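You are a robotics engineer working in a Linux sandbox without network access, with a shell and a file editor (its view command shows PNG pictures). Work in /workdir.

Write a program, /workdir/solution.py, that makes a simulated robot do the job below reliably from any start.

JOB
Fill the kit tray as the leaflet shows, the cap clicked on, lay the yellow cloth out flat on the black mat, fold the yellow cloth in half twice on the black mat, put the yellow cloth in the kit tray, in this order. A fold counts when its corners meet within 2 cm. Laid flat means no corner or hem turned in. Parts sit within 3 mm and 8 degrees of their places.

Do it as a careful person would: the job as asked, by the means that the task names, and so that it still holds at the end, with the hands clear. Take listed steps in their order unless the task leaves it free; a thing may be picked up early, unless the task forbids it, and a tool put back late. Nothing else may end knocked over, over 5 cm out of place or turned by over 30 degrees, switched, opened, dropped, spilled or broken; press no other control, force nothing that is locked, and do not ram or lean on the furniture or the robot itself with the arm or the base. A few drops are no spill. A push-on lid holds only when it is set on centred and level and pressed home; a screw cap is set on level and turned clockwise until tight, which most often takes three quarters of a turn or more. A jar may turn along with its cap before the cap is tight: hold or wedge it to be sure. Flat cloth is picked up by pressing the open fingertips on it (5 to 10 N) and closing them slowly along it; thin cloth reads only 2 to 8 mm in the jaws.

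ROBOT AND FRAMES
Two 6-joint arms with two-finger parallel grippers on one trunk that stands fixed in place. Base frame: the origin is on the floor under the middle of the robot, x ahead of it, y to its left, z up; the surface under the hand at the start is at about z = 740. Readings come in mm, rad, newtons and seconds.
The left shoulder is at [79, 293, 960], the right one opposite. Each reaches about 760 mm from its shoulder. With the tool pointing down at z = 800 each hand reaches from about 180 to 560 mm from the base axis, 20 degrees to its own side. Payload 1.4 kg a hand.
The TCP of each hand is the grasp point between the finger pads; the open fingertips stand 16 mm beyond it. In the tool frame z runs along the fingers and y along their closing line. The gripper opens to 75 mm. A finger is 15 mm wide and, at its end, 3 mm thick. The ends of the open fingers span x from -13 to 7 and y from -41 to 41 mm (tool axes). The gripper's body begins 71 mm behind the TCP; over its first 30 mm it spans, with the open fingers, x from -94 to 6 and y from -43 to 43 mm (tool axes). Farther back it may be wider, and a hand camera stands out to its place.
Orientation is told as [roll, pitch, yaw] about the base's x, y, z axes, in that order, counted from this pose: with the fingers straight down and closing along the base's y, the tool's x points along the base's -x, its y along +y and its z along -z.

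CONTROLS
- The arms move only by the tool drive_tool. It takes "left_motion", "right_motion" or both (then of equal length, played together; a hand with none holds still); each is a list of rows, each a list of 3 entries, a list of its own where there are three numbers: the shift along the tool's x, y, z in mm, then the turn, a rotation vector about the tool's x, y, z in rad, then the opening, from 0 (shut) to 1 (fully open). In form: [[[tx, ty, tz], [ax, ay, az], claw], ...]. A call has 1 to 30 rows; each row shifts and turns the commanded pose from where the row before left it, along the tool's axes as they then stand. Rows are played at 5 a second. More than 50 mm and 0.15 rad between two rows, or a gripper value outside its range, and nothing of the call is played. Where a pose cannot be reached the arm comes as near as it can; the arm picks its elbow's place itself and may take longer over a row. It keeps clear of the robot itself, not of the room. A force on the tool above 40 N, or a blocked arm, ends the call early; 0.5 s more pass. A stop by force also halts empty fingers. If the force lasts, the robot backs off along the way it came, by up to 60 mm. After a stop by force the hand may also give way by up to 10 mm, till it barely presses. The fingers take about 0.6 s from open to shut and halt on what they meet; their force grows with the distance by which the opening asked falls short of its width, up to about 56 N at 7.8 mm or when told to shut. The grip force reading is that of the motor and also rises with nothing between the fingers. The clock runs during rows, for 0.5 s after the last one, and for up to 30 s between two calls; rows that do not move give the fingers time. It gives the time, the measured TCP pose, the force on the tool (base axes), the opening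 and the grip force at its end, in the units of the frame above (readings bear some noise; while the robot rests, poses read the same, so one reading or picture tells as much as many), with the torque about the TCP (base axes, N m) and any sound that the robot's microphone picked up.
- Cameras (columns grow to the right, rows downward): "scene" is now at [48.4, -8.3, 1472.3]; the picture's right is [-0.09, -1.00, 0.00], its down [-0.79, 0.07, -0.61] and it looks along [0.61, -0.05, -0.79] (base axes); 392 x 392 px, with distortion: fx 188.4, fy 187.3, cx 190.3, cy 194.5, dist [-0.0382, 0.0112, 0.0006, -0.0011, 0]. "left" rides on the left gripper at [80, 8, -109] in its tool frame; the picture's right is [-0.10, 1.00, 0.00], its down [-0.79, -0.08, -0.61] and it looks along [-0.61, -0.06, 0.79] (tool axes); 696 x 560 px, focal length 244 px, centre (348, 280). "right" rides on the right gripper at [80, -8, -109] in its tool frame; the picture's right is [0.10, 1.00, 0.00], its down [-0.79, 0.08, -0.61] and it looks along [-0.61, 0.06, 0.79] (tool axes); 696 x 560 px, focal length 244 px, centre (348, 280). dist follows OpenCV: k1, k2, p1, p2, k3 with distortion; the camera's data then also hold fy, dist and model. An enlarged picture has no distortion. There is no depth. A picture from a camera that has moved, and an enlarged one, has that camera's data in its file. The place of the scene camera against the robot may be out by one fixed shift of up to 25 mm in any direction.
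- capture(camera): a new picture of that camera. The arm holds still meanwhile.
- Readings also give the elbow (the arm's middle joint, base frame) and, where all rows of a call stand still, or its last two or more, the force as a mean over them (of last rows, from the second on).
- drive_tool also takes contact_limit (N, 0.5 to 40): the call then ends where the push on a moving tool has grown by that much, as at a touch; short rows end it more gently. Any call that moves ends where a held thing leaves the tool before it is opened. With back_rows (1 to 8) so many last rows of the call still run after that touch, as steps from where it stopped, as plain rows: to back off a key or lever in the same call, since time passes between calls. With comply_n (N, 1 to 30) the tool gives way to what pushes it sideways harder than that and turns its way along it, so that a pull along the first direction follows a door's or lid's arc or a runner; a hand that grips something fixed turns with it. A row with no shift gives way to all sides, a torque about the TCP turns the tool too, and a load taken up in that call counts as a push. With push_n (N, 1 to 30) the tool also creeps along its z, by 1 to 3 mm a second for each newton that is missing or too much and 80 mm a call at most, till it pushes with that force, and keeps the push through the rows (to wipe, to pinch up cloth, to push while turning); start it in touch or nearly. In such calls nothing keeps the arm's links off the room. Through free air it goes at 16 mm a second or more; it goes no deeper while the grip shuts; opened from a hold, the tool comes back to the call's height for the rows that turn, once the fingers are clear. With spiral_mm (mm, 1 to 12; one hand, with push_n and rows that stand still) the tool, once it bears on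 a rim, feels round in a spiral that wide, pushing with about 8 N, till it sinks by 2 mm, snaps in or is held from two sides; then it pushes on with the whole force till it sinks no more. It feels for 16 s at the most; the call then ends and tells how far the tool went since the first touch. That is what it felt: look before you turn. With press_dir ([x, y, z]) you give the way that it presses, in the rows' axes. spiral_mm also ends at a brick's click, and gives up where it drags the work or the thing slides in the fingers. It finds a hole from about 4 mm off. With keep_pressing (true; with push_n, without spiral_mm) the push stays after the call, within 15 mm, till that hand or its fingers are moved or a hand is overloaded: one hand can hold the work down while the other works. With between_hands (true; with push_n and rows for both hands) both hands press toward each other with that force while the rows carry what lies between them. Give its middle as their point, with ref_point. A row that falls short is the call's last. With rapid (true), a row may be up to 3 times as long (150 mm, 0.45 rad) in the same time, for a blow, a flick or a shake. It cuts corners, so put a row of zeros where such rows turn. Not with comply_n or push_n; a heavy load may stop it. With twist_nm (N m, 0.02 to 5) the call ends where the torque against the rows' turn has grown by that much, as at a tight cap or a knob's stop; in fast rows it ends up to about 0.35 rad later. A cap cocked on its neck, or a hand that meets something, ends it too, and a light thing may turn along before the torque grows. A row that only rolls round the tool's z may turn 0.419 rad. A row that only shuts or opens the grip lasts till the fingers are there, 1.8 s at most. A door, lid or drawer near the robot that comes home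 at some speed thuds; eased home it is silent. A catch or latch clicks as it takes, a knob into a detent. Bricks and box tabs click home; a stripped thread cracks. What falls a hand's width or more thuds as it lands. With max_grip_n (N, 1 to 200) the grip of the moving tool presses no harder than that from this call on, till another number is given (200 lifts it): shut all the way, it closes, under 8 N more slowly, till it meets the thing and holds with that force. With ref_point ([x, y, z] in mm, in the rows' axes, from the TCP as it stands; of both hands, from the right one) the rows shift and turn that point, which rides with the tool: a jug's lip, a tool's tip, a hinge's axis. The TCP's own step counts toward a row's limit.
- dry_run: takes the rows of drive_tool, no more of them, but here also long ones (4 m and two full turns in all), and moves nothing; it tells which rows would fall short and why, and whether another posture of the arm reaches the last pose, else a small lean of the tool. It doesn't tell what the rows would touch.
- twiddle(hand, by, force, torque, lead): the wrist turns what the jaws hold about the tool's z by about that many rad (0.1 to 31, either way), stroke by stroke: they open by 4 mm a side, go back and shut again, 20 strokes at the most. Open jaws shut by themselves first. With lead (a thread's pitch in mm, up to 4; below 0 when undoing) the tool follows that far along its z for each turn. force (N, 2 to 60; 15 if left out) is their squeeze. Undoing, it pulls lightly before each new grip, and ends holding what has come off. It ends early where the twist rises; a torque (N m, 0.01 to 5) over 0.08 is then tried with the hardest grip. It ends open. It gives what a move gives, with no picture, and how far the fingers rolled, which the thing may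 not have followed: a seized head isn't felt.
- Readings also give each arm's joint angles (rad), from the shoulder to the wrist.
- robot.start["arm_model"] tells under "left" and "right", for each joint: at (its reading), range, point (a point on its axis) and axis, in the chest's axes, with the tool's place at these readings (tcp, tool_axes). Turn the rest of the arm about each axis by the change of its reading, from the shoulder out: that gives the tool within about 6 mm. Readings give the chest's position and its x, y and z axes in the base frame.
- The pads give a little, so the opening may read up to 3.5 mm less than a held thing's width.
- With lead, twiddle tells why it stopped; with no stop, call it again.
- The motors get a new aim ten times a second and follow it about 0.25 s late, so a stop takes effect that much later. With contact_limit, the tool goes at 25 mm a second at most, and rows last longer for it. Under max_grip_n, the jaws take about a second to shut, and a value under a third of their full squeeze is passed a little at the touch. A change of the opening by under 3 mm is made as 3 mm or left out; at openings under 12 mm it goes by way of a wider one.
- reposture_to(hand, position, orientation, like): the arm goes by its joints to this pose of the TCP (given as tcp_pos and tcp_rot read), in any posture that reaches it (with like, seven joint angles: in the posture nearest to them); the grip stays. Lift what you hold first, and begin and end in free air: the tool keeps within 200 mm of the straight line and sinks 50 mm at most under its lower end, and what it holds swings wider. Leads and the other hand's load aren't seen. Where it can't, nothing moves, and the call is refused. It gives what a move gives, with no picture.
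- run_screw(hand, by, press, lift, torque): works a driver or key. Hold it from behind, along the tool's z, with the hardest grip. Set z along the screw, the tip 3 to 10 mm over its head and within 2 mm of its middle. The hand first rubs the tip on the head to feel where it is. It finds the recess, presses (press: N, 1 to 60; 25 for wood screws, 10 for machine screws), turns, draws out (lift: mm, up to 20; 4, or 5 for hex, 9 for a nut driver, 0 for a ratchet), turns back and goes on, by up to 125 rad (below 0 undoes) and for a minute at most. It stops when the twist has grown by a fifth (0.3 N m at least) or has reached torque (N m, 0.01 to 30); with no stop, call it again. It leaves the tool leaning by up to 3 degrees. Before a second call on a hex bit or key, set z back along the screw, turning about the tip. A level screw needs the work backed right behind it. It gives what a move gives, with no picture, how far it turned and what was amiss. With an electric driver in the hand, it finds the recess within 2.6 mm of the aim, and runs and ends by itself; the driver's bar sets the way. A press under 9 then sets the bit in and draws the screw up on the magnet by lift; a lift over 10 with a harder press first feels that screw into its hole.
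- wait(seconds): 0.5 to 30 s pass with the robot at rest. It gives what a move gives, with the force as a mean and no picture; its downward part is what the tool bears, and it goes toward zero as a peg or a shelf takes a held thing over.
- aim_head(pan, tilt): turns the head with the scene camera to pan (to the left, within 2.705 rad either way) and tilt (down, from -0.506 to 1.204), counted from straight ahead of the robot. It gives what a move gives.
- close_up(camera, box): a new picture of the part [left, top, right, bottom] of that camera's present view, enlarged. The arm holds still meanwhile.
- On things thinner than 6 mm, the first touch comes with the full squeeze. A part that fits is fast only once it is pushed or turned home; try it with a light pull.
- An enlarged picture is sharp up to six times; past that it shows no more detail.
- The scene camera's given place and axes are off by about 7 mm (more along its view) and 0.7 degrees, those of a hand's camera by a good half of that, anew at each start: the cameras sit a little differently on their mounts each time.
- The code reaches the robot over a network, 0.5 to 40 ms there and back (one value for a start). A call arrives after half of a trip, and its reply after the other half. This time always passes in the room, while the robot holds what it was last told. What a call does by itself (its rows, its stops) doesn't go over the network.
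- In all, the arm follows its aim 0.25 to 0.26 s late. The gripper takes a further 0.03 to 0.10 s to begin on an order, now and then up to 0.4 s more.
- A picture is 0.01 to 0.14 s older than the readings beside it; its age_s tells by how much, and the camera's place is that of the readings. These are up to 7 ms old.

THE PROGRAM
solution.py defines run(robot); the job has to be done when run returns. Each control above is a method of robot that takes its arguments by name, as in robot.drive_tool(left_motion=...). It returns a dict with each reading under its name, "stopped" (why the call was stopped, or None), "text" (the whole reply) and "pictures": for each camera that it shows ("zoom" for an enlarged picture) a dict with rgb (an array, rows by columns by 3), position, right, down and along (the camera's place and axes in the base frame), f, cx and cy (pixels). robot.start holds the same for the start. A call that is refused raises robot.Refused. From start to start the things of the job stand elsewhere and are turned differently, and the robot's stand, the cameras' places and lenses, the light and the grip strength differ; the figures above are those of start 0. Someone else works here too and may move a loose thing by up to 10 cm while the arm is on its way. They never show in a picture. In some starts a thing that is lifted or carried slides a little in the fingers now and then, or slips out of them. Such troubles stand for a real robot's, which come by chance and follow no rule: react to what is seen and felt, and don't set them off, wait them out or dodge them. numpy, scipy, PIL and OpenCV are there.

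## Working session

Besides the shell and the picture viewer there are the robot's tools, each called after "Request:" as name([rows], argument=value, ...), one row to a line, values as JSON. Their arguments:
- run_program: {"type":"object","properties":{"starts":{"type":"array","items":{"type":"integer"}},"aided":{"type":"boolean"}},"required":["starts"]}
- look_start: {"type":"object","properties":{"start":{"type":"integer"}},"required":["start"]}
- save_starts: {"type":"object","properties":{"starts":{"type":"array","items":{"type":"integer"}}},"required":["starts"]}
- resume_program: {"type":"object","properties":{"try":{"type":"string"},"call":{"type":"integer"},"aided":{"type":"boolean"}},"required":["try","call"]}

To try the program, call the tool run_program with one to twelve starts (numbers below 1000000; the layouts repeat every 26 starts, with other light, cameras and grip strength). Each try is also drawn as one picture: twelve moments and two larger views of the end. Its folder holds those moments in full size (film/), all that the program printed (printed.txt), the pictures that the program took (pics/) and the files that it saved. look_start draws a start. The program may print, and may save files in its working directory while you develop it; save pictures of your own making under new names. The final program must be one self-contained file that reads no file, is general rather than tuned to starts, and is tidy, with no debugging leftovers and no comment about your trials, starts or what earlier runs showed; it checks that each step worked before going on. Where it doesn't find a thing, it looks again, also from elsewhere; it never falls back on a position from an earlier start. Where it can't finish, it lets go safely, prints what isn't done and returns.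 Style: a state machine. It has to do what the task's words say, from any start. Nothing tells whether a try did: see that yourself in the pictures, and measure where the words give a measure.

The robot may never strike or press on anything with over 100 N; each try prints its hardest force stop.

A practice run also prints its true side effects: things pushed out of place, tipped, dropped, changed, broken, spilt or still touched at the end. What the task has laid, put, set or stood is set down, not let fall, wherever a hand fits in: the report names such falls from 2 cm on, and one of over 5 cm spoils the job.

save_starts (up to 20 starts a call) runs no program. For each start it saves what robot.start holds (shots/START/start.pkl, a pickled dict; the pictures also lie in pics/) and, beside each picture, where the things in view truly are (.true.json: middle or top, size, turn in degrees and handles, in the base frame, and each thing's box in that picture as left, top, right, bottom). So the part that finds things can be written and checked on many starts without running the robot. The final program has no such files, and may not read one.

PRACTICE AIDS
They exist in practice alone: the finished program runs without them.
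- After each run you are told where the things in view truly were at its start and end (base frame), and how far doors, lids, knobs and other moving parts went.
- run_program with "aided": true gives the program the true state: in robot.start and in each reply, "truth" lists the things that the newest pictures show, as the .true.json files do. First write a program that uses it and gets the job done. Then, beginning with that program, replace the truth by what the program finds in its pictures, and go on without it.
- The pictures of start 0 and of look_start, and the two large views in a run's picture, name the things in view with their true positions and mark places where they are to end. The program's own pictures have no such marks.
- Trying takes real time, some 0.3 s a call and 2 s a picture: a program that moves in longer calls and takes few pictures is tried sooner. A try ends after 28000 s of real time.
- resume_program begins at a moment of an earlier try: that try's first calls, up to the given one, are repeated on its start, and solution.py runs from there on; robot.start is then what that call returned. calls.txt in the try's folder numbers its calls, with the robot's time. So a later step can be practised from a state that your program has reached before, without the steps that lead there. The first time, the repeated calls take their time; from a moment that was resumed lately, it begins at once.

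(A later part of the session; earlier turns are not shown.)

```bash
cd /workdir; mkdir -p tools view; cat > tools/summ.py <<'E'
import json,pickle,numpy as np
from PIL import Image
for s in range(26):
    th={}
    for c in ['scene','left','right']:
        for t in json.load(open(f'shots/{s}/pics/000_{c}.true.json'))['things']:
            k=t['name']+('_top' if 'top' in t else '')
            th[k]=t
    d=pickle.load(open(f'shots/{s}/start.pkl','rb'))
    print('==',s,d['left_tcp_pos'],d['right_tcp_pos'],d['head pan, tilt'], d['chest position'], d['pictures']['scene']['f'], d['pictures']['left']['f'])
    for k,t in th.items():
        print('   ',k,{a:b for a,b in t.items() if a not in('name','box','corners')})
ims=[pickle.load(open(f'shots/{s}/start.pkl','rb'))['pictures']['scene']['rgb'] for s in range(26)]
ims+= [np.zeros_like(ims[0])]*4
for k in range(2):
    Image.fromarray(np.vstack([np.hstack(ims[k*15+i*5:k*15+i*5+5]) for i in range(3)])).save(f'view/scenes{k}.png')
E
python3 tools/summ.py
```

```text
== 0 [350.2, 181.9, 966.5] [309.2, -125.1, 966.9] [-0.087, 0.918] [0.1, 0.1, 959.9] 188.4 243.9
    screen spray {'centre': [591.0, -108.0, 784.0], 'size': [32.0, 32.0, 87.0], 'yaw': 45.0, 'tilt': 0, 'foot_top_z': [740.0, 827.0]}
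    dust brush {'centre': [651.0, -20.0, 776.0], 'size': [23.0, 23.0, 72.0], 'yaw': -88.0, 'tilt': 0, 'foot_top_z': [740.0, 812.0]}
    swab tube {'centre': [415.0, -90.0, 773.0], 'size': [27.0, 27.0, 66.0], 'yaw': 63.0, 'tilt': 0, 'foot_top_z': [740.0, 806.0]}
    spray cap {'centre': [590.0, -185.0, 753.0], 'size': [25.0, 25.0, 26.0], 'yaw': 167.0, 'tilt': 0, 'foot_top_z': [740.0, 765.0]}
    yellow cloth {'centre': [351.0, 150.0, 757.0], 'top_z': 802.0, 'own_corners': [[366.0, 262.0, 742.0], [384.0, 178.0, 741.0], [425.0, 74.0, 741.0], [253.0, 154.0, 741.0]], 'lies_open': 0.32}
    black mat_top {'top': [422.0, -135.0, 740.0], 'size': [350.0, 310.0], 'yaw': -90.0}
    kit tray_top {'top': [545.0, 154.0, 744.0], 'size': [178.0, 180.0], 'yaw': -90.0}
    kit tray {'centre': [545.0, 185.0, 755.0], 'size': [250.0, 190.0, 30.0], 'yaw': -90.0, 'tilt': 0, 'foot_top_z': [740.0, 770.0]}
    thumb nut {'centre': [607.0, -355.0, 745.0], 'size': [16.0, 16.0, 11.0], 'yaw': -90.0, 'tilt': 0, 'foot_top_z': [740.0, 751.0]}
== 1 [241.4, 307.4, 965.2] [316.0, -348.6, 962.2] [0.361, 1.084] [-0.1, 0.2, 960.1] 167.6 243.9
    screen spray {'centre': [452.0, 51.0, 784.0], 'size': [32.0, 32.0, 87.0], 'yaw': -21.0, 'tilt': 0, 'foot_top_z': [740.0, 827.0]}
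    dust brush {'centre': [631.0, -18.0, 776.0], 'size': [23.0, 23.0, 72.0], 'yaw': -145.0, 'tilt': 0, 'foot_top_z': [740.0, 812.0]}
    swab tube {'centre': [613.0, 40.0, 773.0], 'size': [27.0, 27.0, 66.0], 'yaw': 82.0, 'tilt': 0, 'foot_top_z': [740.0, 806.0]}
    spray cap {'centre': [372.0, 131.0, 753.0], 'size': [25.0, 25.0, 26.0], 'yaw': -147.0, 'tilt': 0, 'foot_top_z': [740.0, 765.0]}
    yellow cloth {'centre': [282.0, 377.0, 756.0], 'top_z': 798.0, 'own_corners': [[271.0, 496.0, 742.0], [249.0, 396.0, 741.0], [366.0, 311.0, 741.0], [185.0, 366.0, 738.0]], 'lies_open': 0.33}
    black mat_top {'top': [372.0, 65.0, 740.0], 'size': [350.0, 310.0], 'yaw': -90.0}
    kit tray_top {'top': [495.0, 354.0, 744.0], 'size': [178.0, 180.0], 'yaw': -90.0}
    thumb nut {'centre': [609.0, -155.0, 745.0], 'size': [16.0, 16.0, 11.0], 'yaw': -90.0, 'tilt': 0, 'foot_top_z': [740.0, 751.0]}
    face plate {'centre': [585.0, -270.0, 755.0], 'size': [131.0, 175.0, 7.0], 'yaw': -90.0, 'tilt': 0, 'foot_top_z': [752.0, 759.0]}
    kit tray {'centre': [495.0, 385.0, 755.0], 'size': [250.0, 190.0, 30.0], 'yaw': -90.0, 'tilt': 0, 'foot_top_z': [740.0, 770.0]}
    terminal case {'centre': [585.0, -445.0, 766.0], 'size': [131.0, 175.0, 51.0], 'yaw': -90.0, 'tilt': 0, 'foot_top_z': [740.0, 791.0]}
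    panel rest {'centre': [585.0, -270.0, 746.0], 'size': [124.0, 130.0, 12.0], 'yaw': -90.0, 'tilt': 0, 'foot_top_z': [740.0, 752.0]}
    keyboard unit {'centre': [522.0, -597.0, 745.0], 'size': [108.0, 54.0, 11.0], 'yaw': -88.0, 'tilt': 0, 'foot_top_z': [740.0, 751.0]}
    display unit {'centre': [612.0, -597.0, 744.0], 'size': [108.0, 54.0, 8.0], 'yaw': -92.0, 'tilt': 0, 'foot_top_z': [740.0, 748.0]}
== 2 [263.1, 321.9, 965.1] [315.9, -347.9, 961.1] [0.443, 1.098] [-0.0, 0.1, 960.1] 166.2 243.9
    screen spray {'centre': [503.0, -20.0, 784.0], 'size': [32.0, 32.0, 87.0], 'yaw': 58.0, 'tilt': 0, 'foot_top_z': [740.0, 827.0]}
    dust brush {'centre': [385.0, 134.0, 776.0], 'size': [23.0, 23.0, 72.0], 'yaw': -64.0, 'tilt': 0, 'foot_top_z': [740.0, 812.0]}
    swab tube {'centre': [582.0, 75.0, 773.0], 'size': [27.0, 27.0, 66.0], 'yaw': 151.0, 'tilt': 0, 'foot_top_z': [740.0, 806.0]}
    spray cap {'centre': [642.0, 245.0, 753.0], 'size': [25.0, 25.0, 26.0], 'yaw': -123.0, 'tilt': 0, 'foot_top_z': [740.0, 765.0]}
    yellow cloth {'centre': [288.0, 305.0, 757.0], 'top_z': 796.0, 'own_corners': [[306.0, 419.0, 742.0], [317.0, 324.0, 741.0], [365.0, 231.0, 741.0], [192.0, 308.0, 740.0]], 'lies_open': 0.32}
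    black mat_top {'top': [372.0, 65.0, 740.0], 'size': [350.0, 310.0], 'yaw': -90.0}
    kit tray_top {'top': [495.0, 354.0, 744.0], 'size': [178.0, 180.0], 'yaw': -90.0}
    kit tray {'centre': [495.0, 385.0, 755.0], 'size': [250.0, 190.0, 30.0], 'yaw': -90.0, 'tilt': 0, 'foot_top_z': [740.0, 770.0]}
    thumb nut {'centre': [609.0, -155.0, 745.0], 'size': [16.0, 16.0, 11.0], 'yaw': -90.0, 'tilt': 0, 'foot_top_z': [740.0, 751.0]}
    face plate {'centre': [585.0, -270.0, 755.0], 'size': [131.0, 175.0, 7.0], 'yaw': -90.0, 'tilt': 0, 'foot_top_z': [752.0, 759.0]}
    panel rest {'centre': [585.0, -270.0, 746.0], 'size': [124.0, 130.0, 12.0], 'yaw': -90.0, 'tilt': 0, 'foot_top_z': [740.0, 752.0]}
    terminal case {'centre': [585.0, -445.0, 766.0], 'size': [131.0, 175.0, 51.0], 'yaw': -90.0, 'tilt': 0, 'foot_top_z': [740.0, 791.0]}
    keyboard unit {'centre': [522.0, -597.0, 745.0], 'size': [108.0, 54.0, 11.0], 'yaw': -88.0, 'tilt': 0, 'foot_top_z': [740.0, 751.0]}
    display unit {'centre': [612.0, -597.0, 744.0], 'size': [108.0, 54.0, 8.0], 'yaw': -92.0, 'tilt': 0, 'foot_top_z': [740.0, 748.0]}
== 3 [322.8, 86.0, 966.2] [333.3, -211.1, 966.0] [-0.241, 1.08] [0.2, 0.0, 960.0] 175.7 243.9
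    screen spray {'centre': [361.0, -264.0, 784.0], 'size': [32.0, 32.0, 87.0], 'yaw': 113.0, 'tilt': 0, 'foot_top_z': [740.0, 827.0]}
    dust brush {'centre': [406.0, -421.0, 776.0], 'size': [23.0, 23.0, 72.0], 'yaw': 57.0, 'tilt': 0, 'foot_top_z': [740.0, 812.0]}
    swab tube {'centre': [492.0, -264.0, 773.0], 'size': [27.0, 27.0, 66.0], 'yaw': 162.0, 'tilt': 0, 'foot_top_z': [740.0, 806.0]}
    spray cap {'centre': [584.0, -208.0, 753.0], 'size': [25.0, 25.0, 26.0], 'yaw': -31.0, 'tilt': 0, 'foot_top_z': [740.0, 765.0]}
    yellow cloth {'centre': [455.0, 75.0, 757.0], 'top_z': 801.0, 'own_corners': [[552.0, 140.0, 741.0], [493.0, 66.0, 741.0], [445.0, -36.0, 741.0], [396.0, 139.0, 709.0]], 'lies_open': 0.34}
    black mat_top {'top': [344.0, -182.0, 740.0], 'size': [350.0, 310.0], 'yaw': -135.0}
    kit tray_top {'top': [636.0, -64.0, 744.0], 'size': [178.0, 180.0], 'yaw': -135.0}
    thumb nut {'centre': [393.0, -542.0, 745.0], 'size': [16.0, 16.0, 11.0], 'yaw': -135.0, 'tilt': 0, 'foot_top_z': [740.0, 751.0]}
    face plate {'centre': [258.0, -569.0, 755.0], 'size': [131.0, 175.0, 7.0], 'yaw': -135.0, 'tilt': 0, 'foot_top_z': [752.0, 759.0]}
    panel rest {'centre': [258.0, -569.0, 746.0], 'size': [124.0, 130.0, 12.0], 'yaw': -135.0, 'tilt': 0, 'foot_top_z': [740.0, 752.0]}
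    kit tray {'centre': [658.0, -43.0, 755.0], 'size': [250.0, 190.0, 30.0], 'yaw': -135.0, 'tilt': 0, 'foot_top_z': [740.0, 770.0]}
== 4 [265.9, 292.4, 1015.8] [317.1, -346.2, 964.8] [0.487, 0.986] [0.0, -0.1, 959.9] 194.8 243.9
    screen spray {'centre': [440.0, 189.0, 784.0], 'size': [32.0, 32.0, 87.0], 'yaw': 10.0, 'tilt': 0, 'foot_top_z': [740.0, 827.0]}
    dust brush {'centre': [627.0, -40.0, 776.0], 'size': [23.0, 23.0, 72.0], 'yaw': -26.0, 'tilt': 0, 'foot_top_z': [740.0, 812.0]}
    swab tube {'centre': [621.0, 192.0, 773.0], 'size': [27.0, 27.0, 66.0], 'yaw': 64.0, 'tilt': 0, 'foot_top_z': [740.0, 806.0]}
    spray cap {'centre': [448.0, 21.0, 753.0], 'size': [25.0, 25.0, 26.0], 'yaw': 166.0, 'tilt': 0, 'foot_top_z': [740.0, 765.0]}
    yellow cloth {'centre': [371.0, 444.0, 761.0], 'top_z': 803.0, 'own_corners': [[367.0, 542.0, 742.0], [368.0, 466.0, 741.0], [448.0, 373.0, 741.0], [295.0, 443.0, 741.0]], 'lies_open': 0.29}
    black mat_top {'top': [422.0, 115.0, 740.0], 'size': [350.0, 310.0], 'yaw': -90.0}
    terminal case {'centre': [635.0, -395.0, 766.0], 'size': [131.0, 175.0, 51.0], 'yaw': -90.0, 'tilt': 0, 'foot_top_z': [740.0, 791.0]}
    keyboard unit {'centre': [572.0, -547.0, 745.0], 'size': [108.0, 54.0, 11.0], 'yaw': -88.0, 'tilt': 0, 'foot_top_z': [740.0, 751.0]}
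    face plate {'centre': [635.0, -220.0, 755.0], 'size': [131.0, 175.0, 7.0], 'yaw': -90.0, 'tilt': 0, 'foot_top_z': [752.0, 759.0]}
    thumb nut {'centre': [607.0, -105.0, 745.0], 'size': [16.0, 16.0, 11.0], 'yaw': -90.0, 'tilt': 0, 'foot_top_z': [740.0, 751.0]}
    panel rest {'centre': [635.0, -220.0, 746.0], 'size': [124.0, 130.0, 12.0], 'yaw': -90.0, 'tilt': 0, 'foot_top_z': [740.0, 752.0]}
    kit tray {'centre': [545.0, 435.0, 755.0], 'size': [250.0, 190.0, 30.0], 'yaw': -90.0, 'tilt': 0, 'foot_top_z': [740.0, 770.0]}
== 5 [315.5, 108.7, 966.9] [296.3, -151.9, 992.1] [-0.22, 1.086] [-0.1, 0.1, 960.1] 205.7 243.9
    screen spray {'centre': [467.0, -119.0, 784.0], 'size': [32.0, 32.0, 87.0], 'yaw': -111.0, 'tilt': 0, 'foot_top_z': [740.0, 827.0]}
    dust brush {'centre': [565.0, -352.0, 776.0], 'size': [23.0, 23.0, 72.0], 'yaw': -89.0, 'tilt': 0, 'foot_top_z': [740.0, 812.0]}
    swab tube {'centre': [385.0, -169.0, 773.0], 'size': [27.0, 27.0, 66.0], 'yaw': -17.0, 'tilt': 0, 'foot_top_z': [740.0, 806.0]}
    spray cap {'centre': [350.0, -273.0, 753.0], 'size': [25.0, 25.0, 26.0], 'yaw': -135.0, 'tilt': 0, 'foot_top_z': [740.0, 765.0]}
    yellow cloth {'centre': [519.0, 65.0, 756.0], 'top_z': 791.0, 'own_corners': [[587.0, 171.0, 741.0], [556.0, 87.0, 741.0], [583.0, 16.0, 772.0], [401.0, 45.0, 741.0]], 'lies_open': 0.34}
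    black mat_top {'top': [344.0, -182.0, 740.0], 'size': [350.0, 310.0], 'yaw': -135.0}
    kit tray_top {'top': [636.0, -64.0, 744.0], 'size': [178.0, 180.0], 'yaw': -135.0}
    thumb nut {'centre': [356.0, -505.0, 745.0], 'size': [16.0, 16.0, 11.0], 'yaw': -135.0, 'tilt': 0, 'foot_top_z': [740.0, 751.0]}
    kit tray {'centre': [658.0, -43.0, 755.0], 'size': [250.0, 190.0, 30.0], 'yaw': -135.0, 'tilt': 0, 'foot_top_z': [740.0, 770.0]}
== 6 [323.3, 85.4, 966.0] [232.8, -496.1, 964.8] [-0.082, 1.152] [0.0, 0.1, 959.8] 193.8 243.9
    screen spray {'centre': [464.0, -125.0, 784.0], 'size': [32.0, 32.0, 87.0], 'yaw': -153.0, 'tilt': 0, 'foot_top_z': [740.0, 827.0]}
    dust brush {'centre': [565.0, -274.0, 776.0], 'size': [23.0, 23.0, 72.0], 'yaw': 156.0, 'tilt': 0, 'foot_top_z': [740.0, 812.0]}
    swab tube {'centre': [428.0, -235.0, 773.0], 'size': [27.0, 27.0, 66.0], 'yaw': 158.0, 'tilt': 0, 'foot_top_z': [740.0, 806.0]}
    spray cap {'centre': [466.0, -377.0, 753.0], 'size': [25.0, 25.0, 26.0], 'yaw': 176.0, 'tilt': 0, 'foot_top_z': [740.0, 765.0]}
    yellow cloth {'centre': [474.0, 61.0, 759.0], 'top_z': 797.0, 'own_corners': [[559.0, 138.0, 741.0], [511.0, 64.0, 741.0], [462.0, -26.0, 741.0], [440.0, -30.0, 743.0]], 'lies_open': 0.24}
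    black mat_top {'top': [344.0, -182.0, 740.0], 'size': [350.0, 310.0], 'yaw': -135.0}
    kit tray_top {'top': [636.0, -64.0, 744.0], 'size': [178.0, 180.0], 'yaw': -135.0}
    face plate {'centre': [258.0, -569.0, 755.0], 'size': [131.0, 175.0, 7.0], 'yaw': -135.0, 'tilt': 0, 'foot_top_z': [752.0, 759.0]}
    thumb nut {'centre': [393.0, -542.0, 745.0], 'size': [16.0, 16.0, 11.0], 'yaw': -135.0, 'tilt': 0, 'foot_top_z': [740.0, 751.0]}
    panel rest {'centre': [258.0, -569.0, 746.0], 'size': [124.0, 130.0, 12.0], 'yaw': -135.0, 'tilt': 0, 'foot_top_z': [740.0, 752.0]}
    encoder knob {'centre': [332.0, -686.0, 747.0], 'size': [18.0, 18.0, 14.0], 'yaw': -135.0, 'tilt': 0, 'foot_top_z': [740.0, 754.0]}
    terminal case {'centre': [134.0, -693.0, 766.0], 'size': [131.0, 175.0, 51.0], 'yaw': -135.0, 'tilt': 0, 'foot_top_z': [740.0, 791.0]}
== 7 [307.1, 126.7, 966.6] [243.6, -486.7, 963.9] [-0.115, 1.061] [-0.0, -0.0, 960.1] 206.2 243.9
    screen spray {'centre': [343.0, -36.0, 784.0], 'size': [32.0, 32.0, 87.0], 'yaw': -169.0, 'tilt': 0, 'foot_top_z': [740.0, 827.0]}
    dust brush {'centre': [458.0, -394.0, 776.0], 'size': [23.0, 23.0, 72.0], 'yaw': -154.0, 'tilt': 0, 'foot_top_z': [740.0, 812.0]}
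    swab tube {'centre': [561.0, -321.0, 773.0], 'size': [27.0, 27.0, 66.0], 'yaw': -90.0, 'tilt': 0, 'foot_top_z': [740.0, 806.0]}
    spray cap {'centre': [638.0, -266.0, 753.0], 'size': [25.0, 25.0, 26.0], 'yaw': 62.0, 'tilt': 0, 'foot_top_z': [740.0, 765.0]}
    yellow cloth {'centre': [308.0, 97.0, 757.0], 'top_z': 802.0, 'own_corners': [[338.0, 202.0, 741.0], [330.0, 124.0, 741.0], [381.0, 16.0, 752.0], [203.0, 104.0, 741.0]], 'lies_open': 0.33}
    black mat_top {'top': [372.0, -185.0, 740.0], 'size': [350.0, 310.0], 'yaw': -90.0}
    kit tray_top {'top': [495.0, 104.0, 744.0], 'size': [178.0, 180.0], 'yaw': -90.0}
    kit tray {'centre': [495.0, 135.0, 755.0], 'size': [250.0, 190.0, 30.0], 'yaw': -90.0, 'tilt': 0, 'foot_top_z': [740.0, 770.0]}
    thumb nut {'centre': [609.0, -405.0, 745.0], 'size': [16.0, 16.0, 11.0], 'yaw': -90.0, 'tilt': 0, 'foot_top_z': [740.0, 751.0]}
    face plate {'centre': [585.0, -520.0, 755.0], 'size': [131.0, 175.0, 7.0], 'yaw': -90.0, 'tilt': 0, 'foot_top_z': [752.0, 759.0]}
    panel rest {'centre': [585.0, -520.0, 746.0], 'size': [124.0, 130.0, 12.0], 'yaw': -90.0, 'tilt': 0, 'foot_top_z': [740.0, 752.0]}
== 8 [265.1, 72.6, 1019.3] [330.5, -215.4, 965.9] [-0.255, 1.047] [0.0, -0.0, 960.1] 164.5 243.9
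    screen spray {'centre': [649.0, -218.0, 784.0], 'size': [32.0, 32.0, 87.0], 'yaw': 125.0, 'tilt': 0, 'foot_top_z': [740.0, 827.0]}
    dust brush {'centre': [503.0, -259.0, 776.0], 'size': [23.0, 23.0, 72.0], 'yaw': 79.0, 'tilt': 0, 'foot_top_z': [740.0, 812.0]}
    swab tube {'centre': [568.0, -77.0, 773.0], 'size': [27.0, 27.0, 66.0], 'yaw': 95.0, 'tilt': 0, 'foot_top_z': [740.0, 806.0]}
    spray cap {'centre': [413.0, -80.0, 753.0], 'size': [25.0, 25.0, 26.0], 'yaw': 53.0, 'tilt': 0, 'foot_top_z': [740.0, 765.0]}
    yellow cloth {'centre': [354.0, 11.0, 758.0], 'top_z': 795.0, 'own_corners': [[311.0, 114.0, 741.0], [366.0, 36.0, 741.0], [449.0, 2.0, 745.0], [270.0, -38.0, 741.0]], 'lies_open': 0.3}
    black mat_top {'top': [422.0, -235.0, 740.0], 'size': [350.0, 310.0], 'yaw': -90.0}
    kit tray_top {'top': [545.0, 54.0, 744.0], 'size': [178.0, 180.0], 'yaw': -90.0}
    kit tray {'centre': [545.0, 85.0, 755.0], 'size': [250.0, 190.0, 30.0], 'yaw': -90.0, 'tilt': 0, 'foot_top_z': [740.0, 770.0]}
    thumb nut {'centre': [607.0, -455.0, 745.0], 'size': [16.0, 16.0, 11.0], 'yaw': -90.0, 'tilt': 0, 'foot_top_z': [740.0, 751.0]}
== 9 [293.5, 157.8, 1019.5] [268.9, -450.6, 964.0] [-0.096, 1.068] [-0.1, -0.3, 960.1] 215.1 243.9
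    screen spray {'centre': [596.0, -28.0, 784.0], 'size': [32.0, 32.0, 87.0], 'yaw': 19.0, 'tilt': 0, 'foot_top_z': [740.0, 827.0]}
    dust brush {'centre': [672.0, -98.0, 776.0], 'size': [23.0, 23.0, 72.0], 'yaw': 30.0, 'tilt': 0, 'foot_top_z': [740.0, 812.0]}
    swab tube {'centre': [549.0, -305.0, 773.0], 'size': [27.0, 27.0, 66.0], 'yaw': 41.0, 'tilt': 0, 'foot_top_z': [740.0, 806.0]}
    spray cap {'centre': [510.0, -74.0, 753.0], 'size': [25.0, 25.0, 26.0], 'yaw': 57.0, 'tilt': 0, 'foot_top_z': [740.0, 765.0]}
    yellow cloth {'centre': [358.0, 97.0, 757.0], 'top_z': 802.0, 'own_corners': [[337.0, 211.0, 742.0], [381.0, 118.0, 741.0], [454.0, 47.0, 741.0], [262.0, 69.0, 741.0]], 'lies_open': 0.33}
    black mat_top {'top': [422.0, -135.0, 740.0], 'size': [350.0, 310.0], 'yaw': -90.0}
    kit tray_top {'top': [545.0, 154.0, 744.0], 'size': [178.0, 180.0], 'yaw': -90.0}
< truncated lines 119-200 >
...: [178.0, 180.0], 'yaw': -135.0}
    thumb nut {'centre': [358.0, -506.0, 745.0], 'size': [16.0, 16.0, 11.0], 'yaw': -135.0, 'tilt': 0, 'foot_top_z': [740.0, 751.0]}
    face plate {'centre': [223.0, -534.0, 755.0], 'size': [131.0, 175.0, 7.0], 'yaw': -135.0, 'tilt': 0, 'foot_top_z': [752.0, 759.0]}
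    panel rest {'centre': [223.0, -534.0, 746.0], 'size': [124.0, 130.0, 12.0], 'yaw': -135.0, 'tilt': 0, 'foot_top_z': [740.0, 752.0]}
    kit tray {'centre': [622.0, -7.0, 755.0], 'size': [250.0, 190.0, 30.0], 'yaw': -135.0, 'tilt': 0, 'foot_top_z': [740.0, 770.0]}
    encoder knob {'centre': [339.0, -608.0, 747.0], 'size': [18.0, 18.0, 14.0], 'yaw': -135.0, 'tilt': 0, 'foot_top_z': [740.0, 754.0]}
    care kit leaflet {'centre': [754.0, -324.0, 873.0], 'size': [420.0, 193.0, 265.0], 'yaw': -144.0, 'tilt': 0, 'foot_top_z': [740.0, 1005.0]}
== 17 [274.2, 351.9, 965.1] [316.4, -348.2, 961.1] [0.576, 1.051] [0.1, 0.0, 960.1] 217.4 243.9
    screen spray {'centre': [667.0, 347.0, 784.0], 'size': [32.0, 32.0, 87.0], 'yaw': -114.0, 'tilt': 0, 'foot_top_z': [740.0, 827.0]}
    dust brush {'centre': [595.0, 169.0, 776.0], 'size': [23.0, 23.0, 72.0], 'yaw': -62.0, 'tilt': 0, 'foot_top_z': [740.0, 812.0]}
    swab tube {'centre': [460.0, -7.0, 773.0], 'size': [27.0, 27.0, 66.0], 'yaw': -99.0, 'tilt': 0, 'foot_top_z': [740.0, 806.0]}
    spray cap {'centre': [569.0, 325.0, 753.0], 'size': [25.0, 25.0, 26.0], 'yaw': -84.0, 'tilt': 0, 'foot_top_z': [740.0, 765.0]}
    yellow cloth {'centre': [308.0, 519.0, 759.0], 'top_z': 801.0, 'own_corners': [[339.0, 642.0, 743.0], [315.0, 533.0, 741.0], [382.0, 456.0, 741.0], [211.0, 513.0, 741.0]], 'lies_open': 0.31}
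    black mat_top {'top': [372.0, 215.0, 740.0], 'size': [350.0, 310.0], 'yaw': -90.0}
    kit tray_top {'top': [495.0, 504.0, 744.0], 'size': [178.0, 180.0], 'yaw': -90.0}
    keyboard unit {'centre': [522.0, -447.0, 745.0], 'size': [108.0, 54.0, 11.0], 'yaw': -88.0, 'tilt': 0, 'foot_top_z': [740.0, 751.0]}
    terminal case {'centre': [585.0, -295.0, 766.0], 'size': [131.0, 175.0, 51.0], 'yaw': -90.0, 'tilt': 0, 'foot_top_z': [740.0, 791.0]}
    display unit {'centre': [612.0, -447.0, 744.0], 'size': [108.0, 54.0, 8.0], 'yaw': -92.0, 'tilt': 0, 'foot_top_z': [740.0, 748.0]}
    cell cradle {'centre': [535.0, -570.0, 744.0], 'size': [60.0, 90.0, 8.0], 'yaw': -90.0, 'tilt': 0, 'foot_top_z': [740.0, 748.0]}
    kit tray {'centre': [495.0, 535.0, 755.0], 'size': [250.0, 190.0, 30.0], 'yaw': -90.0, 'tilt': 0, 'foot_top_z': [740.0, 770.0]}
    face plate {'centre': [585.0, -120.0, 755.0], 'size': [131.0, 175.0, 7.0], 'yaw': -90.0, 'tilt': 0, 'foot_top_z': [752.0, 759.0]}
    panel rest {'centre': [585.0, -120.0, 746.0], 'size': [124.0, 130.0, 12.0], 'yaw': -90.0, 'tilt': 0, 'foot_top_z': [740.0, 752.0]}
    thumb nut {'centre': [505.0, -5.0, 745.0], 'size': [16.0, 16.0, 11.0], 'yaw': -90.0, 'tilt': 0, 'foot_top_z': [740.0, 751.0]}
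== 18 [301.5, 141.0, 966.3] [254.0, -479.1, 964.9] [-0.241, 1.04] [0.1, -0.0, 960.1] 157.1 243.9
    screen spray {'centre': [479.0, -299.0, 784.0], 'size': [32.0, 32.0, 87.0], 'yaw': 132.0, 'tilt': 0, 'foot_top_z': [740.0, 827.0]}
    dust brush {'centre': [386.0, -147.0, 776.0], 'size': [23.0, 23.0, 72.0], 'yaw': 99.0, 'tilt': 0, 'foot_top_z': [740.0, 812.0]}
    swab tube {'centre': [579.0, -287.0, 773.0], 'size': [27.0, 27.0, 66.0], 'yaw': 180.0, 'tilt': 0, 'foot_top_z': [740.0, 806.0]}
    spray cap {'centre': [525.0, -182.0, 753.0], 'size': [25.0, 25.0, 26.0], 'yaw': -20.0, 'tilt': 0, 'foot_top_z': [740.0, 765.0]}
    yellow cloth {'centre': [452.0, 117.0, 758.0], 'top_z': 799.0, 'own_corners': [[540.0, 176.0, 741.0], [476.0, 121.0, 741.0], [435.0, 14.0, 741.0], [390.0, 172.0, 741.0]], 'lies_open': 0.28}
    black mat_top {'top': [344.0, -111.0, 740.0], 'size': [350.0, 310.0], 'yaw': -135.0}
    kit tray_top {'top': [636.0, 6.0, 744.0], 'size': [178.0, 180.0], 'yaw': -135.0}
    face plate {'centre': [258.0, -499.0, 755.0], 'size': [131.0, 175.0, 7.0], 'yaw': -135.0, 'tilt': 0, 'foot_top_z': [752.0, 759.0]}
    panel rest {'centre': [258.0, -499.0, 746.0], 'size': [124.0, 130.0, 12.0], 'yaw': -135.0, 'tilt': 0, 'foot_top_z': [740.0, 752.0]}
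    thumb nut {'centre': [393.0, -471.0, 745.0], 'size': [16.0, 16.0, 11.0], 'yaw': -135.0, 'tilt': 0, 'foot_top_z': [740.0, 751.0]}
    encoder knob {'centre': [332.0, -615.0, 747.0], 'size': [18.0, 18.0, 14.0], 'yaw': -135.0, 'tilt': 0, 'foot_top_z': [740.0, 754.0]}
    terminal case {'centre': [134.0, -622.0, 766.0], 'size': [131.0, 175.0, 51.0], 'yaw': -135.0, 'tilt': 0, 'foot_top_z': [740.0, 791.0]}
== 19 [260.9, 74.4, 996.1] [248.8, -479.4, 997.8] [-0.103, 1.119] [-0.0, -0.1, 960.0] 213.0 243.9
    screen spray {'centre': [473.0, -170.0, 784.0], 'size': [32.0, 32.0, 87.0], 'yaw': 36.0, 'tilt': 0, 'foot_top_z': [740.0, 827.0]}
    dust brush {'centre': [483.0, -234.0, 776.0], 'size': [23.0, 23.0, 72.0], 'yaw': -74.0, 'tilt': 0, 'foot_top_z': [740.0, 812.0]}
    swab tube {'centre': [318.0, -202.0, 773.0], 'size': [27.0, 27.0, 66.0], 'yaw': -100.0, 'tilt': 0, 'foot_top_z': [740.0, 806.0]}
    spray cap {'centre': [494.0, -330.0, 753.0], 'size': [25.0, 25.0, 26.0], 'yaw': 155.0, 'tilt': 0, 'foot_top_z': [740.0, 765.0]}
    yellow cloth {'centre': [518.0, 171.0, 759.0], 'top_z': 810.0, 'own_corners': [[553.0, 234.0, 741.0], [548.0, 151.0, 741.0], [476.0, 151.0, 810.0], [473.0, 224.0, 742.0]], 'lies_open': 0.2}
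    black mat_top {'top': [344.0, -111.0, 740.0], 'size': [350.0, 310.0], 'yaw': -135.0}
    kit tray_top {'top': [609.0, 10.0, 744.0], 'size': [178.0, 180.0], 'yaw': 59.0}
    face plate {'centre': [258.0, -499.0, 755.0], 'size': [131.0, 175.0, 7.0], 'yaw': -135.0, 'tilt': 0, 'foot_top_z': [752.0, 759.0]}
    panel rest {'centre': [258.0, -499.0, 746.0], 'size': [124.0, 130.0, 12.0], 'yaw': -135.0, 'tilt': 0, 'foot_top_z': [740.0, 752.0]}
    thumb nut {'centre': [393.0, -471.0, 745.0], 'size': [16.0, 16.0, 11.0], 'yaw': -135.0, 'tilt': 0, 'foot_top_z': [740.0, 751.0]}
    encoder knob {'centre': [332.0, -615.0, 747.0], 'size': [18.0, 18.0, 14.0], 'yaw': -135.0, 'tilt': 0, 'foot_top_z': [740.0, 754.0]}
    terminal case {'centre': [134.0, -622.0, 766.0], 'size': [131.0, 175.0, 51.0], 'yaw': -135.0, 'tilt': 0, 'foot_top_z': [740.0, 791.0]}
== 20 [332.0, 212.2, 965.9] [278.4, -442.1, 965.4] [0.12, 1.107] [-0.1, -0.0, 959.8] 205.1 243.9
    screen spray {'centre': [780.0, -170.0, 784.0], 'size': [32.0, 32.0, 87.0], 'yaw': -50.0, 'tilt': 0, 'foot_top_z': [740.0, 827.0]}
    dust brush {'centre': [500.0, -166.0, 776.0], 'size': [23.0, 23.0, 72.0], 'yaw': 70.0, 'tilt': 0, 'foot_top_z': [740.0, 812.0]}
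    swab tube {'centre': [599.0, -218.0, 773.0], 'size': [27.0, 27.0, 66.0], 'yaw': 65.0, 'tilt': 0, 'foot_top_z': [740.0, 806.0]}
    spray cap {'centre': [488.0, -102.0, 753.0], 'size': [25.0, 25.0, 26.0], 'yaw': 29.0, 'tilt': 0, 'foot_top_z': [740.0, 765.0]}
    yellow cloth {'centre': [424.0, 134.0, 759.0], 'top_z': 801.0, 'own_corners': [[392.0, 246.0, 741.0], [444.0, 163.0, 741.0], [518.0, 105.0, 757.0], [342.0, 87.0, 741.0]], 'lies_open': 0.3}
    black mat_top {'top': [472.0, -85.0, 740.0], 'size': [350.0, 310.0], 'yaw': -90.0}
    kit tray_top {'top': [595.0, 204.0, 744.0], 'size': [178.0, 180.0], 'yaw': -90.0}
    kit tray {'centre': [595.0, 235.0, 755.0], 'size': [250.0, 190.0, 30.0], 'yaw': -90.0, 'tilt': 0, 'foot_top_z': [740.0, 770.0]}
    thumb nut {'centre': [605.0, -305.0, 745.0], 'size': [16.0, 16.0, 11.0], 'yaw': -90.0, 'tilt': 0, 'foot_top_z': [740.0, 751.0]}
== 21 [295.9, 154.1, 965.2] [268.9, -458.5, 964.2] [0.08, 1.047] [0.0, 0.1, 960.0] 194.8 243.9
    screen spray {'centre': [654.0, -137.0, 784.0], 'size': [32.0, 32.0, 87.0], 'yaw': -37.0, 'tilt': 0, 'foot_top_z': [740.0, 827.0]}
    dust brush {'centre': [660.0, -256.0, 776.0], 'size': [23.0, 23.0, 72.0], 'yaw': -105.0, 'tilt': 0, 'foot_top_z': [740.0, 812.0]}
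    swab tube {'centre': [410.0, -267.0, 773.0], 'size': [27.0, 27.0, 66.0], 'yaw': 52.0, 'tilt': 0, 'foot_top_z': [740.0, 806.0]}
    spray cap {'centre': [543.0, -65.0, 753.0], 'size': [25.0, 25.0, 26.0], 'yaw': -168.0, 'tilt': 0, 'foot_top_z': [740.0, 765.0]}
    yellow cloth {'centre': [335.0, 211.0, 757.0], 'top_z': 802.0, 'own_corners': [[348.0, 327.0, 741.0], [361.0, 231.0, 741.0], [416.0, 147.0, 741.0], [237.0, 207.0, 738.0]], 'lies_open': 0.32}
    black mat_top {'top': [422.0, -135.0, 740.0], 'size': [350.0, 310.0], 'yaw': -90.0}
    kit tray_top {'top': [545.0, 154.0, 744.0], 'size': [178.0, 180.0], 'yaw': -90.0}
    kit tray {'centre': [545.0, 185.0, 755.0], 'size': [250.0, 190.0, 30.0], 'yaw': -90.0, 'tilt': 0, 'foot_top_z': [740.0, 770.0]}
    thumb nut {'centre': [607.0, -355.0, 745.0], 'size': [16.0, 16.0, 11.0], 'yaw': -90.0, 'tilt': 0, 'foot_top_z': [740.0, 751.0]}
    face plate {'centre': [635.0, -470.0, 755.0], 'size': [131.0, 175.0, 7.0], 'yaw': -90.0, 'tilt': 0, 'foot_top_z': [752.0, 759.0]}
    panel rest {'centre': [635.0, -470.0, 746.0], 'size': [124.0, 130.0, 12.0], 'yaw': -90.0, 'tilt': 0, 'foot_top_z': [740.0, 752.0]}
== 22 [258.6, 89.8, 1015.5] [300.6, -141.9, 1014.6] [-0.15, 1.072] [0.0, -0.0, 960.1] 216.7 243.9
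    screen spray {'centre': [590.0, -242.0, 784.0], 'size': [32.0, 32.0, 87.0], 'yaw': -37.0, 'tilt': 0, 'foot_top_z': [740.0, 827.0]}
    dust brush {'centre': [560.0, -101.0, 776.0], 'size': [23.0, 23.0, 72.0], 'yaw': -133.0, 'tilt': 0, 'foot_top_z': [740.0, 812.0]}
    swab tube {'centre': [423.0, -211.0, 773.0], 'size': [27.0, 27.0, 66.0], 'yaw': 34.0, 'tilt': 0, 'foot_top_z': [740.0, 806.0]}
    spray cap {'centre': [349.0, -139.0, 753.0], 'size': [25.0, 25.0, 26.0], 'yaw': 133.0, 'tilt': 0, 'foot_top_z': [740.0, 765.0]}
    yellow cloth {'centre': [325.0, 54.0, 757.0], 'top_z': 802.0, 'own_corners': [[301.0, 165.0, 741.0], [338.0, 75.0, 741.0], [399.0, 17.0, 761.0], [236.0, 42.0, 741.0]], 'lies_open': 0.29}
    black mat_top {'top': [372.0, -185.0, 740.0], 'size': [350.0, 310.0], 'yaw': -90.0}
    kit tray_top {'top': [495.0, 104.0, 744.0], 'size': [178.0, 180.0], 'yaw': -90.0}
    kit tray {'centre': [495.0, 135.0, 755.0], 'size': [250.0, 190.0, 30.0], 'yaw': -90.0, 'tilt': 0, 'foot_top_z': [740.0, 770.0]}
    thumb nut {'centre': [505.0, -405.0, 745.0], 'size': [16.0, 16.0, 11.0], 'yaw': -90.0, 'tilt': 0, 'foot_top_z': [740.0, 751.0]}
== 23 [248.2, 111.7, 1019.5] [287.0, -169.6, 987.8] [-0.082, 1.016] [-0.1, -0.1, 960.1] 190.6 243.9
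    screen spray {'centre': [567.0, -277.0, 784.0], 'size': [32.0, 32.0, 87.0], 'yaw': 59.0, 'tilt': 0, 'foot_top_z': [740.0, 827.0]}
    dust brush {'centre': [495.0, -146.0, 776.0], 'size': [23.0, 23.0, 72.0], 'yaw': 145.0, 'tilt': 0, 'foot_top_z': [740.0, 812.0]}
    swab tube {'centre': [615.0, -99.0, 773.0], 'size': [27.0, 27.0, 66.0], 'yaw': -67.0, 'tilt': 0, 'foot_top_z': [740.0, 806.0]}
    spray cap {'centre': [529.0, -403.0, 753.0], 'size': [25.0, 25.0, 26.0], 'yaw': -86.0, 'tilt': 0, 'foot_top_z': [740.0, 765.0]}
    yellow cloth {'centre': [413.0, 120.0, 757.0], 'top_z': 799.0, 'own_corners': [[423.0, 237.0, 741.0], [435.0, 137.0, 741.0], [498.0, 65.0, 758.0], [335.0, 93.0, 741.0]], 'lies_open': 0.32}
    black mat_top {'top': [472.0, -185.0, 740.0], 'size': [350.0, 310.0], 'yaw': -90.0}
    kit tray_top {'top': [595.0, 104.0, 744.0], 'size': [178.0, 180.0], 'yaw': -90.0}
    kit tray {'centre': [595.0, 135.0, 755.0], 'size': [250.0, 190.0, 30.0], 'yaw': -90.0, 'tilt': 0, 'foot_top_z': [740.0, 770.0]}
== 24 [314.4, 106.3, 966.4] [241.1, -488.2, 999.9] [-0.112, 1.035] [-0.0, -0.0, 959.9] 215.3 243.9
    screen spray {'centre': [571.0, -262.0, 784.0], 'size': [32.0, 32.0, 87.0], 'yaw': -19.0, 'tilt': 0, 'foot_top_z': [740.0, 827.0]}
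    dust brush {'centre': [436.0, -269.0, 776.0], 'size': [23.0, 23.0, 72.0], 'yaw': -32.0, 'tilt': 0, 'foot_top_z': [740.0, 812.0]}
    swab tube {'centre': [456.0, -412.0, 773.0], 'size': [27.0, 27.0, 66.0], 'yaw': -166.0, 'tilt': 0, 'foot_top_z': [740.0, 806.0]}
    spray cap {'centre': [506.0, -132.0, 753.0], 'size': [25.0, 25.0, 26.0], 'yaw': -127.0, 'tilt': 0, 'foot_top_z': [740.0, 765.0]}
    yellow cloth {'centre': [504.0, 69.0, 757.0], 'top_z': 800.0, 'own_corners': [[583.0, 151.0, 741.0], [522.0, 90.0, 741.0], [537.0, -35.0, 765.0], [412.0, 116.0, 741.0]], 'lies_open': 0.35}
    black mat_top {'top': [380.0, -146.0, 740.0], 'size': [350.0, 310.0], 'yaw': -135.0}
    kit tray_top {'top': [671.0, -29.0, 744.0], 'size': [178.0, 180.0], 'yaw': -135.0}
    face plate {'centre': [293.0, -534.0, 755.0], 'size': [131.0, 175.0, 7.0], 'yaw': -135.0, 'tilt': 0, 'foot_top_z': [752.0, 759.0]}
    panel rest {'centre': [293.0, -534.0, 746.0], 'size': [124.0, 130.0, 12.0], 'yaw': -135.0, 'tilt': 0, 'foot_top_z': [740.0, 752.0]}
    thumb nut {'centre': [428.0, -506.0, 745.0], 'size': [16.0, 16.0, 11.0], 'yaw': -135.0, 'tilt': 0, 'foot_top_z': [740.0, 751.0]}
    terminal case {'centre': [170.0, -658.0, 766.0], 'size': [131.0, 175.0, 51.0], 'yaw': -135.0, 'tilt': 0, 'foot_top_z': [740.0, 791.0]}
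    encoder knob {'centre': [410.0, -608.0, 747.0], 'size': [18.0, 18.0, 14.0], 'yaw': -135.0, 'tilt': 0, 'foot_top_z': [740.0, 754.0]}
== 25 [322.0, 85.7, 967.2] [247.7, -478.5, 1006.4] [-0.124, 1.145] [0.1, -0.2, 960.0] 185.6 243.9
    screen spray {'centre': [405.0, -93.0, 784.0], 'size': [32.0, 32.0, 87.0], 'yaw': -49.0, 'tilt': 0, 'foot_top_z': [740.0, 827.0]}
    dust brush {'centre': [409.0, -242.0, 776.0], 'size': [23.0, 23.0, 72.0], 'yaw': 34.0, 'tilt': 0, 'foot_top_z': [740.0, 812.0]}
    swab tube {'centre': [396.0, -345.0, 773.0], 'size': [27.0, 27.0, 66.0], 'yaw': 160.0, 'tilt': 0, 'foot_top_z': [740.0, 806.0]}
    spray cap {'centre': [625.0, -222.0, 753.0], 'size': [25.0, 25.0, 26.0], 'yaw': -60.0, 'tilt': 0, 'foot_top_z': [740.0, 765.0]}
    yellow cloth {'centre': [490.0, 186.0, 756.0], 'top_z': 793.0, 'own_corners': [[579.0, 260.0, 742.0], [522.0, 176.0, 741.0], [499.0, 85.0, 741.0], [429.0, 244.0, 710.0]], 'lies_open': 0.32}
    black mat_top {'top': [344.0, -111.0, 740.0], 'size': [350.0, 310.0], 'yaw': -135.0}
    kit tray_top {'top': [620.0, -12.0, 744.0], 'size': [178.0, 180.0], 'yaw': 46.0}
    face plate {'centre': [258.0, -499.0, 755.0], 'size': [131.0, 175.0, 7.0], 'yaw': -135.0, 'tilt': 0, 'foot_top_z': [752.0, 759.0]}
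    panel rest {'centre': [258.0, -499.0, 746.0], 'size': [124.0, 130.0, 12.0], 'yaw': -135.0, 'tilt': 0, 'foot_top_z': [740.0, 752.0]}
    thumb nut {'centre': [393.0, -471.0, 745.0], 'size': [16.0, 16.0, 11.0], 'yaw': -135.0, 'tilt': 0, 'foot_top_z': [740.0, 751.0]}
    encoder knob {'centre': [332.0, -615.0, 747.0], 'size': [18.0, 18.0, 14.0], 'yaw': -135.0, 'tilt': 0, 'foot_top_z': [740.0, 754.0]}
    terminal case {'centre': [134.0, -622.0, 766.0], 'size': [131.0, 175.0, 51.0], 'yaw': -135.0, 'tilt': 0, 'foot_top_z': [740.0, 791.0]}
    kit tray {'centre': [599.0, -35.0, 755.0], 'size': [250.0, 190.0, 30.0], 'yaw': 46.0, 'tilt': 0, 'foot_top_z': [740.0, 770.0]}
```

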